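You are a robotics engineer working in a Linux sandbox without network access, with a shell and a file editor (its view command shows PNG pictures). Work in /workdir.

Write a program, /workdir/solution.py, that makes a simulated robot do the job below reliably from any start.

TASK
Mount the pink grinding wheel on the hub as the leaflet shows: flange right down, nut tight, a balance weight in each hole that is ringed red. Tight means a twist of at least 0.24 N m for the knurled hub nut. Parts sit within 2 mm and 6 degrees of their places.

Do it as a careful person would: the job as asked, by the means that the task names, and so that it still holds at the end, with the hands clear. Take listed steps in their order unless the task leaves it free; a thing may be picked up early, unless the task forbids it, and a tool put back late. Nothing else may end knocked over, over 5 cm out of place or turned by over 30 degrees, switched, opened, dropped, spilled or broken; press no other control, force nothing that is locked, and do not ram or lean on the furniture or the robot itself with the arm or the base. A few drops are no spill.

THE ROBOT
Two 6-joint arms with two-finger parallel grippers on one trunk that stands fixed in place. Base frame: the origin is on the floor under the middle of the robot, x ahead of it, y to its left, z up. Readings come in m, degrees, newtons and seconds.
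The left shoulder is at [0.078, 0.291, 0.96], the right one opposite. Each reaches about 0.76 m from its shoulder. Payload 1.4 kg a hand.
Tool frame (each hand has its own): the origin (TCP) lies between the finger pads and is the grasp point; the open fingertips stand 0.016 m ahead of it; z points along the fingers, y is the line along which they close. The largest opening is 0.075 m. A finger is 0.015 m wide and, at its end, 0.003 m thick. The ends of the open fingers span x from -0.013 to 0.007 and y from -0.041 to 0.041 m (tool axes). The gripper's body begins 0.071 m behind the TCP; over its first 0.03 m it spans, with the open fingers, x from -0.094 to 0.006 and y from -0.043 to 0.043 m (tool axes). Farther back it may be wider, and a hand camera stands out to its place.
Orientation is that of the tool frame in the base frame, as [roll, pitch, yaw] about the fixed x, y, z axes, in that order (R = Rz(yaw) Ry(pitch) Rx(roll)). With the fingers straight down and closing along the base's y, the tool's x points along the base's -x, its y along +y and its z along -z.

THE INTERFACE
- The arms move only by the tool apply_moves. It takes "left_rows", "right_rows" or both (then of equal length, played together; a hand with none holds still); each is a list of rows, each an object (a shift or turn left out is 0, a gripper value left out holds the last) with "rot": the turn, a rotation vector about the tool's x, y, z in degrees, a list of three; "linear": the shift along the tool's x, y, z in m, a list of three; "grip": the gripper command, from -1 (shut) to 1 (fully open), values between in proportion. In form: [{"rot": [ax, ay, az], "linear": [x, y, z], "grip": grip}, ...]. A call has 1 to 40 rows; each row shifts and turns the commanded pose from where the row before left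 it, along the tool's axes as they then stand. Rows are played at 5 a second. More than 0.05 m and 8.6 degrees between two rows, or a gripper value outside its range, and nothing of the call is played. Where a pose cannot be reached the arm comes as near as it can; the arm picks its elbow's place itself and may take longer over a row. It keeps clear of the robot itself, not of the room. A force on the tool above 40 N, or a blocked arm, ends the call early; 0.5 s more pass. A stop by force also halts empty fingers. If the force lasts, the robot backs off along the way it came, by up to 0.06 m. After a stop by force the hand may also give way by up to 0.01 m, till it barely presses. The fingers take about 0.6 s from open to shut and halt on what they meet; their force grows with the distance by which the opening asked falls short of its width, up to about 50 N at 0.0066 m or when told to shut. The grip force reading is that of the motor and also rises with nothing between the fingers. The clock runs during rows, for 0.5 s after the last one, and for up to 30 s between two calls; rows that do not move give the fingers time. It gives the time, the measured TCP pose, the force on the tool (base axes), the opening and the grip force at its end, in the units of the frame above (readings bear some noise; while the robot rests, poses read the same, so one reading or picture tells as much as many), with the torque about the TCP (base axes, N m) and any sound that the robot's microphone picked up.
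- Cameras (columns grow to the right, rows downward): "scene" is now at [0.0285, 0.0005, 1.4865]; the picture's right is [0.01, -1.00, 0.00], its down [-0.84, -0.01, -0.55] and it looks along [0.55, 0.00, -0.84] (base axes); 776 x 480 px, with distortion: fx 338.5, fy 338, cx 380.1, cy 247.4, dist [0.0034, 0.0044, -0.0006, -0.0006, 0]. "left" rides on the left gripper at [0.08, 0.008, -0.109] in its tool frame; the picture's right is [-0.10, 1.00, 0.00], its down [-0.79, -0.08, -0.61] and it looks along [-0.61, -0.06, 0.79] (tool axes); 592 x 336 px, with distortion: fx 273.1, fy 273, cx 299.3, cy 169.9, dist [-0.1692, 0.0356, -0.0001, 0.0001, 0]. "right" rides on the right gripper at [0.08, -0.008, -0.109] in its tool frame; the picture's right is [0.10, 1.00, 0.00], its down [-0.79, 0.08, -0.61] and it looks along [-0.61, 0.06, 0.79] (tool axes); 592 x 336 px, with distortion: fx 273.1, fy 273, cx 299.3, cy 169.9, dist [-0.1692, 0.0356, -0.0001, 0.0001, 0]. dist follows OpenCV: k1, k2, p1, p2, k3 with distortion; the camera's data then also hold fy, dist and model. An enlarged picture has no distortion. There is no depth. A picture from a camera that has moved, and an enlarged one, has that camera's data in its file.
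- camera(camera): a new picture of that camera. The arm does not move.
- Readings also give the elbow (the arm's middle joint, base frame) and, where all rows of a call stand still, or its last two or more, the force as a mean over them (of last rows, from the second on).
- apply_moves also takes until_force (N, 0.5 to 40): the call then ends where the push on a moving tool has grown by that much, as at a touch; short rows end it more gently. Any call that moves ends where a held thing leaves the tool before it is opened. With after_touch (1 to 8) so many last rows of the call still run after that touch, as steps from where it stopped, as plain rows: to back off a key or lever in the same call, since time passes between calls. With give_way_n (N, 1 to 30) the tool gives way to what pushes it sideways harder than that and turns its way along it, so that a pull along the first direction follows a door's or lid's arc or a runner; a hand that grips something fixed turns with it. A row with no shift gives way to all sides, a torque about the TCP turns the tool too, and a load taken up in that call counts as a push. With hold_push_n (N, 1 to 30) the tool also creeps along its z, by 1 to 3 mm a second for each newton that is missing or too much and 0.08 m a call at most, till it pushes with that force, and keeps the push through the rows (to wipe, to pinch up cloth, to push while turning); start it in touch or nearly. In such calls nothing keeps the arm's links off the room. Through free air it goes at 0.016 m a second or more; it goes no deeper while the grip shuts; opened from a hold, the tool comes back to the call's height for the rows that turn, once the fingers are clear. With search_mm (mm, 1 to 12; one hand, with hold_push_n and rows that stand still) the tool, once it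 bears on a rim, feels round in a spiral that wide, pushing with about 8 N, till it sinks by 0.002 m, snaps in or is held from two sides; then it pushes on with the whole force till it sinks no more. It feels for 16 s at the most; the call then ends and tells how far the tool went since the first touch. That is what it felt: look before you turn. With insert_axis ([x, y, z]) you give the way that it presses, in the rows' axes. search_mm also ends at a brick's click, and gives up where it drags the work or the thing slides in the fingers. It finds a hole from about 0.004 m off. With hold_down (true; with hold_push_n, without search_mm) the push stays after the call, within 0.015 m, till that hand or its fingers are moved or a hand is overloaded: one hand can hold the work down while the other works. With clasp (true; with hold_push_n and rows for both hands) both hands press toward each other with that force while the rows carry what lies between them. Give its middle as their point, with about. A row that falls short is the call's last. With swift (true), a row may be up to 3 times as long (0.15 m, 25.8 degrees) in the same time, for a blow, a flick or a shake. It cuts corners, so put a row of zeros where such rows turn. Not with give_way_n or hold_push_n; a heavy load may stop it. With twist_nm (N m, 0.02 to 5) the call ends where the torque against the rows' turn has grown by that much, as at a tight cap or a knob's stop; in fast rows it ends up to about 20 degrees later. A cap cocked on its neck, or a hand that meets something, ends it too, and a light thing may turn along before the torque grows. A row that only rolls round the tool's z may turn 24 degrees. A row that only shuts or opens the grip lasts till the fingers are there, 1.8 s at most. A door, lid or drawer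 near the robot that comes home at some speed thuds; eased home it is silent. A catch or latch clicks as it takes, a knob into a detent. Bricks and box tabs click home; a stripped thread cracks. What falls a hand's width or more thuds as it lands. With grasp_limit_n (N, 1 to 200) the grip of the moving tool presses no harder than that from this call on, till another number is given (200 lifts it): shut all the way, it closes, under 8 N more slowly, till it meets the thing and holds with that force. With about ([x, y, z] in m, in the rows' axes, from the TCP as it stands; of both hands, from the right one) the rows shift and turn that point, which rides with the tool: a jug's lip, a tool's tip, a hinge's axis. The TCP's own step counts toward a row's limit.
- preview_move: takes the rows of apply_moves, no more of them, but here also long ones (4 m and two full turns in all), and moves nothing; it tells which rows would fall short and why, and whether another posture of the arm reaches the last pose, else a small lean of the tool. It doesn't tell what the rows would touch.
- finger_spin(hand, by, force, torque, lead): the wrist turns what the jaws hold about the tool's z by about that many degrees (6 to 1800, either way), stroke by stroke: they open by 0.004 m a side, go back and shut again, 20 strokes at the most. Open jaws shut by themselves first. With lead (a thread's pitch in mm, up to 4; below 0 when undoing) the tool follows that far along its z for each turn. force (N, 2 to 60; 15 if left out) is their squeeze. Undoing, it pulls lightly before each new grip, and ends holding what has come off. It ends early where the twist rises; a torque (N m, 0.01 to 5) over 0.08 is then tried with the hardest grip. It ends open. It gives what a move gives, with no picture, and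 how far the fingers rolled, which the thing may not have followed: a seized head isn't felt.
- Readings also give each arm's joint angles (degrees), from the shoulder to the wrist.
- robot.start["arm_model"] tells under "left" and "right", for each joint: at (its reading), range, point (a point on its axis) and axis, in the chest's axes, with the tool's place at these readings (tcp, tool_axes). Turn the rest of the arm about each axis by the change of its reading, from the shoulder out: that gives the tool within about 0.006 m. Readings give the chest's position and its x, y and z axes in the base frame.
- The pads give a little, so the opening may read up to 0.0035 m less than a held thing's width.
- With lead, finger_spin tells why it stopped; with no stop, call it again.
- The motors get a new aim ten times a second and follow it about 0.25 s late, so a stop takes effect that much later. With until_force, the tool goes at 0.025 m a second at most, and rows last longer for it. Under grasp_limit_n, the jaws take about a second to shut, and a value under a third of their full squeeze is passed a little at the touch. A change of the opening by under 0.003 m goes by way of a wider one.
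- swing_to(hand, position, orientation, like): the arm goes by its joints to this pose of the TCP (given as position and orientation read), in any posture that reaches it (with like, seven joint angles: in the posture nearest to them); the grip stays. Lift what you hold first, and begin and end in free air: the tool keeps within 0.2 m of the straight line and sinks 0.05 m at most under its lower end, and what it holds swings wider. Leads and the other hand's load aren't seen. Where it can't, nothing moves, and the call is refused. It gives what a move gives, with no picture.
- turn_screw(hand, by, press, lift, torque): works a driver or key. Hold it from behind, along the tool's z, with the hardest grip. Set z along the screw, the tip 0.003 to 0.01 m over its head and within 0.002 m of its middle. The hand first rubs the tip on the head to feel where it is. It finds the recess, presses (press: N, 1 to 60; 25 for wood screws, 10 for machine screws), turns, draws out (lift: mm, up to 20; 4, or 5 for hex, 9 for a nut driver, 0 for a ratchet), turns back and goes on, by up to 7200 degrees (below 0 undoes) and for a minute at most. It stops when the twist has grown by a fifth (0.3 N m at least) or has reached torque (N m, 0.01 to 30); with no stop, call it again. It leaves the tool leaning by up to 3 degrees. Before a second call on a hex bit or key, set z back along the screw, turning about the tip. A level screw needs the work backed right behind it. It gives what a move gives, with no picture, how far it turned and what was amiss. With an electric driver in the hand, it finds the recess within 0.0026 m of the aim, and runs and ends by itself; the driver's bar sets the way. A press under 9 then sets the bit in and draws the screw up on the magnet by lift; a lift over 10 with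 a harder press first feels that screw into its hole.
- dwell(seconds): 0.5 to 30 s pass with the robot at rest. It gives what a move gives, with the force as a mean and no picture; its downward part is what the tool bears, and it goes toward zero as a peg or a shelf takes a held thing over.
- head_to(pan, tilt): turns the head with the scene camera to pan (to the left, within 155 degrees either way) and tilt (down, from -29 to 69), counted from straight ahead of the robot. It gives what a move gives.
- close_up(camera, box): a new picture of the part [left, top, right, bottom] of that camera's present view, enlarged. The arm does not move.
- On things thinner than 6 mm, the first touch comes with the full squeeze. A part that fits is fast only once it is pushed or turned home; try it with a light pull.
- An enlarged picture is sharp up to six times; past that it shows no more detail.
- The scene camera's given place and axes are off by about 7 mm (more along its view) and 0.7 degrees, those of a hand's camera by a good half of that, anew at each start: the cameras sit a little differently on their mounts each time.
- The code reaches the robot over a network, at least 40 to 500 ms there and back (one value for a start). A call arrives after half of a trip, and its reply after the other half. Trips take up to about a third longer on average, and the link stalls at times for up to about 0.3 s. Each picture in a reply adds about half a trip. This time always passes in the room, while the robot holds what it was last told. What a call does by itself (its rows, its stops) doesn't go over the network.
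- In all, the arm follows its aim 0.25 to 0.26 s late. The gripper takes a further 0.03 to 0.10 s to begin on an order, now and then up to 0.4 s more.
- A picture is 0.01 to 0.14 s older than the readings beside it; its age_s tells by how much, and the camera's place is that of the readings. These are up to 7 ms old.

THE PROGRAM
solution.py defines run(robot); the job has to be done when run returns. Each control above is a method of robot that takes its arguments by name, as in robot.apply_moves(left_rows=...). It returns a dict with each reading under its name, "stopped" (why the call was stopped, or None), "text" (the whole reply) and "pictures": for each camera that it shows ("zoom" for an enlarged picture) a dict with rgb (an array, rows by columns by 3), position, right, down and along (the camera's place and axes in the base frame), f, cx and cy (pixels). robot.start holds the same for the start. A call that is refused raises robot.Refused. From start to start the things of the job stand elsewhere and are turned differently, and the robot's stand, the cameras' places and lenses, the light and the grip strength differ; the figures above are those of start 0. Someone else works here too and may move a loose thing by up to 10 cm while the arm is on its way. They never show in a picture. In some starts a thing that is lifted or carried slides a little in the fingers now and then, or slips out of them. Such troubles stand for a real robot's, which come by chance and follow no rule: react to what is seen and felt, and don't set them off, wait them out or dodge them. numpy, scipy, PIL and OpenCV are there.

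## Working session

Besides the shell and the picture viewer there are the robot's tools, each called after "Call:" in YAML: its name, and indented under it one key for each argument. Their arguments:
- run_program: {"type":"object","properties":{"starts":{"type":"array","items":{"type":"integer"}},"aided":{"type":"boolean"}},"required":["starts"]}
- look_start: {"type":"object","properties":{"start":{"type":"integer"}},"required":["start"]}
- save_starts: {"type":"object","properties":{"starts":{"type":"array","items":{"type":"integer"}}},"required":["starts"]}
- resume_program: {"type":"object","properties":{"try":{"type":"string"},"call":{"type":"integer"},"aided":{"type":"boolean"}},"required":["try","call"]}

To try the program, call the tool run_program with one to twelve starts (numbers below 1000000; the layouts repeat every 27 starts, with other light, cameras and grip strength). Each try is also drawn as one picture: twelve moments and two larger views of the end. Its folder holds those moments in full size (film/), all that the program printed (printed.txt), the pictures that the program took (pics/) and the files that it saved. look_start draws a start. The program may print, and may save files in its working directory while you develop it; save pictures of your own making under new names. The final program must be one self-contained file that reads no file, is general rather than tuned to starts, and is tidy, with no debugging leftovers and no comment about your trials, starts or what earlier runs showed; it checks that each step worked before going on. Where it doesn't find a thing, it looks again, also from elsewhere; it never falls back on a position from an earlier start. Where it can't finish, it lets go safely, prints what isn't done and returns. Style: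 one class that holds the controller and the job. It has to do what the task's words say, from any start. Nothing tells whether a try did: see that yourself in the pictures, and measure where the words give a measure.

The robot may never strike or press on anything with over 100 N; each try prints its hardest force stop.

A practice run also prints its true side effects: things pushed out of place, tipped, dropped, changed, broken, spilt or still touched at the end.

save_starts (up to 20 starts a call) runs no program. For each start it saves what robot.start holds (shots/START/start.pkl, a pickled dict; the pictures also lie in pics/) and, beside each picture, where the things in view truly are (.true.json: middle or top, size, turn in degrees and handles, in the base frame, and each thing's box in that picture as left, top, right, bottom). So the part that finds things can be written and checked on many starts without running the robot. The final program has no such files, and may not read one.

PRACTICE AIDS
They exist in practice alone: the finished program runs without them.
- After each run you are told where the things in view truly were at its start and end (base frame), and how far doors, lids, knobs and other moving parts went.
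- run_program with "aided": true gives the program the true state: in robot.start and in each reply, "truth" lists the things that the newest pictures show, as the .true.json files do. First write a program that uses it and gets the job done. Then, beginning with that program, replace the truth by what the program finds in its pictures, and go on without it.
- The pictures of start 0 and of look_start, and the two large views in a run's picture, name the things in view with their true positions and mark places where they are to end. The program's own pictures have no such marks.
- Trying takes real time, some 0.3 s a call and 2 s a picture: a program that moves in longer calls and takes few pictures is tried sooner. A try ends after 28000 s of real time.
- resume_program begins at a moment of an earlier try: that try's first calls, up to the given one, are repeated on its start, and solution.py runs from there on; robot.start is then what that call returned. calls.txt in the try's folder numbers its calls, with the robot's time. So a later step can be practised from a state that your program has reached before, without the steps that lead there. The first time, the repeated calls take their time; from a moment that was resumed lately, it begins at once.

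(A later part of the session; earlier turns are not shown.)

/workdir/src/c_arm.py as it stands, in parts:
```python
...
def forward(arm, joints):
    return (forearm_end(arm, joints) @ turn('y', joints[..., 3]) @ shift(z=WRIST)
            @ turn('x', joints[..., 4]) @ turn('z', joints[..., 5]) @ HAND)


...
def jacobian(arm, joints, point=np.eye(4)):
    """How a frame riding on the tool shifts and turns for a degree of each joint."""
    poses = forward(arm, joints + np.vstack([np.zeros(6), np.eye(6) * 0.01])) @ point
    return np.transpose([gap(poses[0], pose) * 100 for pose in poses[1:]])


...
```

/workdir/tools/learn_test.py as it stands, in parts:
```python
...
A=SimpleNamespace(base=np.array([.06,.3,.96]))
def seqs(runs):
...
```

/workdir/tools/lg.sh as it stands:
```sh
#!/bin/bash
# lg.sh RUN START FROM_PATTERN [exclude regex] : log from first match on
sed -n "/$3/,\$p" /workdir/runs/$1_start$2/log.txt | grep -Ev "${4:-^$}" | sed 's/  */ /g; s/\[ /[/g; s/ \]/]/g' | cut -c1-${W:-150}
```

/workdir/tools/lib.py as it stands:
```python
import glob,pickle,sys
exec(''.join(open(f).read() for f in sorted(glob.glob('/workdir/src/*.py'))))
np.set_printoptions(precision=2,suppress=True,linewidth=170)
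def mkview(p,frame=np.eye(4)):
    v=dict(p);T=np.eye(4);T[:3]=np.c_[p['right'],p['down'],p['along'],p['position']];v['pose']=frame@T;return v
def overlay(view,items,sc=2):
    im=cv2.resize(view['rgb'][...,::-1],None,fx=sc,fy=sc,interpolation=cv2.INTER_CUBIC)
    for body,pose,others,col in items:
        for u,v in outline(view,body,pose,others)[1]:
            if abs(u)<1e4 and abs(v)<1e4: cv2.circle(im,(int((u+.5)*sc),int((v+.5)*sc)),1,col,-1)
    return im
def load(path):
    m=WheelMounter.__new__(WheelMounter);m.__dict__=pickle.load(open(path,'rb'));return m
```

```bash
cd /workdir; python3 tools/sm.py 054 73 82 | cut -c1-200 | head -24; ls runs/054_start69/cp* runs/054_start82/cp*second* | head -12| tr '\n' ' '; W=140 tools/lg.sh 054 82 'PLAN second' 'tap|fit' | sed -n '/PLACE/,/SURVEY/p' | head -70
```

```text
== 054_start73 <wh .18 -1.1 -26.3> 
  #31 wh l90 c13.4: s1 | s55 d 
  #130 !! the wheel does not show in the fingers R <wh .87 -0.1 0.6> 
  #143 fl l25 c1.5: s3 s3 | s11 d s5 d W W R <fl .71 0.0 1.3> 
  #204 nu l20 c1.3: s1 s7 | s5 d W R <fl .64 0.0 1.3> <nu .81 0.1 9.7> 
  #248 screw: s5 42x ..0.08 0.08 0.09 None 0.48 <fl .69 0.2 1.3> <nu .74 0.0 0.8> 
  #429 fi l25 c2.5: s3 s5 | s14 d W R <fl .69 0.2 1.3> <fi .79 0.3 0.8> 
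  #481 se l5 c3.0: s3 s5 | s11 d W R <fl .70 0.2 1.2> <se .73 0.1 0.9>
== 054_start82 <wh .20 -2.3 -18.9> <wh .20 -0.5 -18.6> 
  #41 wh r90 c1.7: s2 | s7 d s27 d W W W W W R <wh .83 -0.1 0.3> 
  #134 fl r40 c12.8: s7 s23 |DOWN W W R <fl .24 0.3 -8.1> 
  #189 fl l20 c1.0: s1 s3 | s14 d W s29 d d W R <fl .79 0.1 0.6> 
  #278 nu l25 c2.0: s1 s7 | s8 d W R <fl .74 0.1 0.6> <nu .85 -0.1 9.8> 
  #325 screw: s20 17x ..0.09 0.08 0.09 None 0.75 <fl .73 0.2 0.4> <nu .86 -0.0 0.7> 
  #483 fi r50 c13.5: 
  #486 !! the first weight is not where it was <fl .80 0.2 0.4> <fi .13 -0.2 -1.6> 
  #494 fi l35 c2.8: s1 s9 | s20 d W R <fl .79 0.2 0.4> <fi .74 0.2 0.5> 
  #554 se r75 c31.7: s21 s5 |DOWN W W W R <fl .82 0.2 0.4> <se .12 -0.2 -1.7> 
  #604 se r50 c15.6: s5 s15 | s38 d W W W R <fl .82 0.3 0.5> <se .32 4.5 -2.9> <fl .73 -2.4 -4.2> <se .33 1.9 2.9> <fl .67 1.3 7.2> <se .25 2.4 2.7> 
  #722 !! the second weight is nowhere to be seen <fl .78 0.2 0.8> <se .31 4.6 -4.4> <fl .75 -2.4 -4.1> <se .32 1.4 3.1> <fl .67 1.3 7.0> <se .28 2.4 2.9> 
  #752 !! the second weight is nowhere to be seen <fl .83 0.2 0.5> <se .31 4.5 -2.8> <fl .76 -2.5 -4.1> <se .33 1.5 3.1> <fl .66 1.3 7.0> <se .21 2.5 3.9> 
  #782 !! the second weight is nowhere to be seen <fl .80 0.2 0.6> <se .35 4.5 -2.3> <fl .75 -2.4 -4.2> <se .35 1.3 2.8> <fl .65 1.3 7.1> <se .23 2.4 3.2> 
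  #812 !! the second weight is nowhere to be seen <fl .80 0.2 0.7> <se .36 4.5 -2.5> <fl .76 -2.5 -4.0> <se .38 2.0 3.1> <fl .65 1.2 7.3> <se .24 2.5 3.0> 
  #842 !! the second weight is nowhere to be seen <fl .81 0.2 0.7> <se .33 4.6 -4.5> <fl .73 -2.5 -4.1> <se .39 1.8 3.0> <fl .67 1.3 7.1> <se .29 2.5 2.8> 
runs/054_start69/cp0013_wheel.pkl runs/054_start69/cp0056_wheel.pkl runs/054_start69/cp0065_wheel.pkl runs/054_start69/cp0074_wheel.pkl runs/054_start69/cp0083_wheel.pkl runs/054_start69/cp0092_wheel.pkl runs/054_start69/cp0101_wheel.pkl runs/054_start69/cp0110_wheel.pkl runs/054_start82/cp0554_second.pkl runs/054_start82/cp0604_second.pkl runs/054_start82/cp0722_second.pkl runs/054_start82/cp0752_second.pkl [632 t1103.5] PLACE ['right']
[633 t1112.0] follow r 2 [37. 65. 33. 31. -13. -12.] err [-0.36 2.89 -5.2 2.16 -0.73 0.11] bias [0.3 -1. 1.1 -0.6 0.1 0.3] lag [0.9 1.4 0.5 
[634 t1114.8] follow r 1 [38. 64. 42. 24. -12. -11.] err [0.45 1.52 -2.76 1.22 -0.35 0.12] bias [0.1 -1.3 1.5 -0.9 0.2 0.3] lag [0.8 1.5 0.7
[638 t1114.8] SIGHT from seat [0.1 9.2 27.9] axis [3.6 3.9] yaw -126.9
[639 t1119.8] follow r 1 [37. 63. 49. 18. -12. -11.] err [-0.14 0.44 -0.5 0.01 -0.03 0.03] bias [0.2 -1.4 1.6 -0.9 0.2 0.3] lag [0.8 1.6 0.7
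[641 t1119.8] SIGHT from seat [1.5 -0.4 10.3] axis [3.8 3.9] yaw -127.6
[642 t1123.5] follow r 1 [37. 61. 53. 14. -13. -12.] err [-0.11 0.34 -1.17 0.43 -0.14 -0.08] bias [0.2 -1.5 1.9 -1. 0.2 0.3] lag [0.8 1.6 0.
[644 t1123.5] SIGHT from seat [3.4 1.2 14.7] axis [1.7 2.8] yaw -127.8
[645 t1127.1] follow r 1 [37. 60. 56. 11. -12. -11.] err [0.21 0.35 -1.13 0.58 0.09 -0.23] bias [0.2 -1.6 2. -1.2 0.2 0.4] lag [0.8 1.6 0.9 
[647 t1127.1] SIGHT from seat [2.6 1.7 13.2] axis [0.9 2.] yaw -128.2
[648 t1130.5] follow r 1 [37. 59. 58. 9. -12. -11.] err [-0.09 0.18 -0.57 0.14 0.06 0.04] bias [0.2 -1.6 2. -1.2 0.2 0.4] lag [0.8 1.6 0.9 1
[650 t1130.5] SIGHT from seat [2. 1.3 12.8] axis [0.4 1.6] yaw -128.3
[653 t1133.4] SIGHT from seat [-1.9 0.3 10.3] axis [1.6 1.7] yaw -127.9
[656 t1136.2] SIGHT from seat [3. 2.3 14.7] axis [-0.1 1.3] yaw -128.2
[659 t1139.0] SIGHT from seat [1.1 0.7 14.] axis [-3.2 -3.9] yaw -128.2
[660 t1142.6] follow r 1 [37. 61. 53. 15. -12. -11.] err [0.11 -0.16 -0.21 0.44 0.19 0.33] bias [0.2 -1.6 2. -1.3 0.1 0.3] lag [0.8 1.6 0.9 
[662 t1142.6] SIGHT from seat [1.9 -1.3 12.6] axis [-1.8 -1.9] yaw -128.3
[663 t1146.1] follow r 1 [37. 62. 50. 17. -12. -11.] err [-0.06 -0.31 -0.54 0.36 0.15 0.2] bias [0.2 -1.5 2. -1.4 0.1 0.3] lag [0.8 1.7 0.8 
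[665 t1146.1] SIGHT from seat [2.7 1.2 16.7] axis [-1.2 -1.9] yaw -127.7
[668 t1149.5] SIGHT from seat [2.8 3. 16.9] axis [-1.1 -2.] yaw -127.5
[671 t1153.0] SIGHT from seat [-0.9 -1.3 10.4] axis [-0.2 -1.1] yaw -127.6
[674 t1156.4] SIGHT from seat [1.1 1.1 13.3] axis [-0.9 -1.7] yaw -127.6
[674 t1156.4] settle 38 calls, left [-0.5 -0.6 -2.8 -1.7 0.9 0.1]
[675 t1161.3] dip 0.012 got [-0.13 1.06 -0.55 0.67 -0.14 -0.09] lead [0.09 2.35 0.31 0.46 0.29 -0.02]
[677 t1161.3] SIGHT from seat [1.1 1.8 5.5] axis [-0.2 -1.3] yaw -127.6
[678 t1169.3] work_in (2.5,) got [-0.2 1.31 -1.91 1.39 -0.3 0.03] lead [0.2 -0.13 2.66 1. 0.61 -0.03]
[680 t1169.3] SIGHT from seat [0.9 1.5 -0.5] axis [0.7 -0.9] yaw -127.6
[682 t1179.0] work_in () got [0.01 1.24 0.63 -4.64 -0.07 -0.38] lead [0.17 -1.68 3.18 2.37 0.74 -0.42]
[684 t1179.0] SIGHT from seat [13.7 9.2 7.3] axis [-2.5 -2.8] yaw -127.4
[685 t1187.1] work_in () got [-0.07 0.63 -0.35 0.77 1.09 -0.49] lead [0.39 -1.87 2.59 1.96 -0.33 0.17]
[687 t1187.1] SIGHT from seat [14. 3.1 -0.1] axis [-2.1 -1.4] yaw -128.1
[687 t1187.1] RELEASE ['right']
[690 t1192.7] grip (0.02,) 0.0193 0.0
[691 t1196.1] follow r 1 [36. 58. 52. 17. -13. -13.] err [-0.33 2.13 -3.87 2.13 -0.46 -0.16] bias [0.1 -0.2 0.3 -0.3 0.1 0.] lag [0.7 2. 1.1
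[691 t1196.1] SURVEY []
```

```bash
cd /workdir && cat > tools/drift.py <<'EOF'
import sys;sys.path.insert(0,'/workdir/tools')
from learn_test import *
S=seqs(sys.argv[1:]);tot=[]
for name,s in S:
    A.base[1]=.3 if name[-1]=='l' else -.3
    if len(s)<40: continue
    out=name
    for part in (s[:len(s)//2],s[len(s)//2:]):
        F=[];Y=[];JJ=[]
        for r in part:
            T=forward(A,r['q']);Ji=inv(jacobian(A,r['q']));p=T[:3,3]-(.5,.05,.85)
            M=np.eye(6);M[:3,3:]=-np.array([[0,-p[2],p[1]],[p[2],0,-p[0]],[-p[1],p[0],0]])
            B=-Ji@M*np.r_[[.001]*3,np.radians([1]*3)]
            for j in np.flatnonzero((r['w']!=0)&r['moved']):
                F.append(np.r_[B[j],np.eye(6)[j]*r['w'][j]*((50+r['q'][1])/80 if j==1 else 1),np.eye(6)[j,1:4]]);Y.append(r['y'][j]);JJ.append(j)
        F=np.array(F);Y=np.array(Y);JJ=np.array(JJ)
        x=np.linalg.lstsq(F,Y,rcond=None)[0];x0=np.linalg.lstsq(F[:,6:],Y,rcond=None)[0]
        a,b=(Y-F[:,6:]@x0)[JJ==2].std(),(Y-F@x)[JJ==2].std();tot.append((a,b))
        out+=' | %s %s j3 %.2f>%.2f'%(x[:3].round(0),x[3:6].round(1),a,b)
    print(out)
print(np.mean(tot,0))
EOF
python3 tools/drift.py 054 | sed 's/  */ /g'
```

```text
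66l | [-1. 0. -1.] [ 0.1 0.1 -0. ] j3 0.39>0.31 | [ 1. 1. -5.] [ 0.2 0.3 -0.1] j3 0.45>0.42
67l | [0. 1. 0.] [0.1 0. 0.2] j3 0.54>0.54 | [ 0. 2. -5.] [ 0.1 0.1 -0.1] j3 0.44>0.41
68l | [ 0. 1. -2.] [-0. -0. 0.1] j3 0.57>0.51 | [ 1. 1. -2.] [0.1 0. 0. ] j3 0.77>0.76
70l | [-1. 0. -0.] [-0.1 0.1 0. ] j3 0.36>0.32 | [ 0. 2. -6.] [ 0.1 0.2 -0.1] j3 0.70>0.67
71l | [-1. -1. 0.] [-0.1 0. -0.2] j3 0.69>0.69 | [-1. -0. 2.] [0.1 0.1 0.2] j3 1.21>1.14
72l | [-0. 0. -2.] [0. 0.1 0. ] j3 0.54>0.52 | [0. 1. 1.] [0.1 0.2 0.1] j3 0.57>0.53
73l | [-0. -0. -3.] [ 0.1 0.1 -0.2] j3 0.43>0.41 | [-2. 1. -5.] [ 0.2 0.1 -0.3] j3 0.46>0.36
74l | [-1. -0. -0.] [0. 0.2 0.1] j3 0.43>0.40 | [-1. -1. 1.] [-0.1 0.2 -0.1] j3 0.59>0.56
75l | [ 1. -2. 2.] [-0.1 -0. -0.1] j3 0.52>0.45 | [-1. -1. 1.] [-0.1 0.1 -0.2] j3 0.57>0.53
76l | [-0. 2. -3.] [ 0.2 0.1 -0.1] j3 0.65>0.56 | [-0. 1. -1.] [0.1 0.2 0.1] j3 0.62>0.60
82l | [-1. 0. -1.] [ 0. 0.3 -0.1] j3 0.47>0.42 | [-1. -0. -4.] [ 0. 0.5 -0.2] j3 0.47>0.46
82r | [ 0. -0. -2.] [-0.2 0.1 0.3] j3 0.95>0.85 | [ 4. 0. -1.] [-0.3 0.2 -0. ] j3 1.28>0.48
[0.61 0.54]
```

```bash
cd /workdir && grep "follow r" runs/054_start82/log.txt | awk '{gsub(/[\[\]]/," "); if ($8<75) printf "%s:%d/%.1f(%.1f) ", $1,$8,$15,$22}' | fold -w 200; echo; grep -c . runs/054_start82/calls.txt; grep -v "close_up\|camera" runs/054_start82/calls.txt | sed -n 300,303p | cut -c1-250
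```

```text
34:66/0.5(-0.1) 38:65/0.6(-0.2) 43:68/1.6(-0.5) 46:64/-0.8(-0.4) 47:45/0.3(-0.5) 48:45/-0.0(-0.5) 51:44/0.4(-0.5) 52:70/0.2(-0.6) 53:69/0.2(-0.7) 60:64/0.0(-0.7) 72:58/0.1(-0.7) 124:66/0.4(-0.1) 136:6
3/1.8(-0.4) 139:62/-0.8(-0.3) 147:51/-0.3(-0.2) 172:42/-0.7(-0.1) 556:52/-1.4(0.5) 559:56/-1.5(0.8) 567:53/-1.7(0.9) 569:54/-1.3(1.1) 573:54/-1.4(1.2) 575:54/-1.2(1.3) 577:55/-0.4(1.3) 581:64/-0.1(1.3
) 588:59/-1.8(1.5) 633:33/-5.2(1.1) 634:42/-2.8(1.5) 639:49/-0.5(1.6) 642:53/-1.2(1.9) 645:56/-1.1(2.0) 648:58/-0.6(2.0) 660:53/-0.2(2.0) 663:50/-0.5(2.0) 691:52/-3.9(0.3) 
932
608 1071.3 s apply_moves
609 1073.5 s apply_moves
611 1076.2 s apply_moves
613 1078.8 s apply_moves
```

```bash
cd /workdir; ls; ls runs | tail -30; ls data/cp; wc -l src/*
```

```text
backup
data
pics
runs
shots
solution.py
src
start0
tools
051_start54
051_start55
051_start57
051_start58
051_start59
051_start60
051_start63
051_start64
052_start54
052_start55
052_start57
052_start58
052_start59
052_start63
053_start54
053_start55
053_start57
053_start58
054_start66
054_start67
054_start68
054_start69
054_start70
054_start71
054_start72
054_start73
054_start74
054_start75
054_start76
054_start82
s0_cal.pkl
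s29_1138.pkl
s29_564.pkl
s30_114.pkl
s31_89.pkl
s3_held.pkl
s4_flange.pkl
s4_heldnut.pkl
s4_heldw.pkl
s4_k9.pkl
s4_placednut.pkl
s4_s.pkl
s4_tight.pkl
s51_798.pkl
s51_920.pkl
s53_1036.pkl
s53_1127.pkl
s53_1137.pkl
s53_13.pkl
s55_69.pkl
s9_cal.pkl
  137 src/a_geom.py
  219 src/b_vision.py
  123 src/c_arm.py
  352 src/d_class.py
  224 src/e_look.py
   81 src/f_plan.py
  202 src/g_handle.py
   70 src/h_nut.py
   68 src/i_job.py
 1476 total
```

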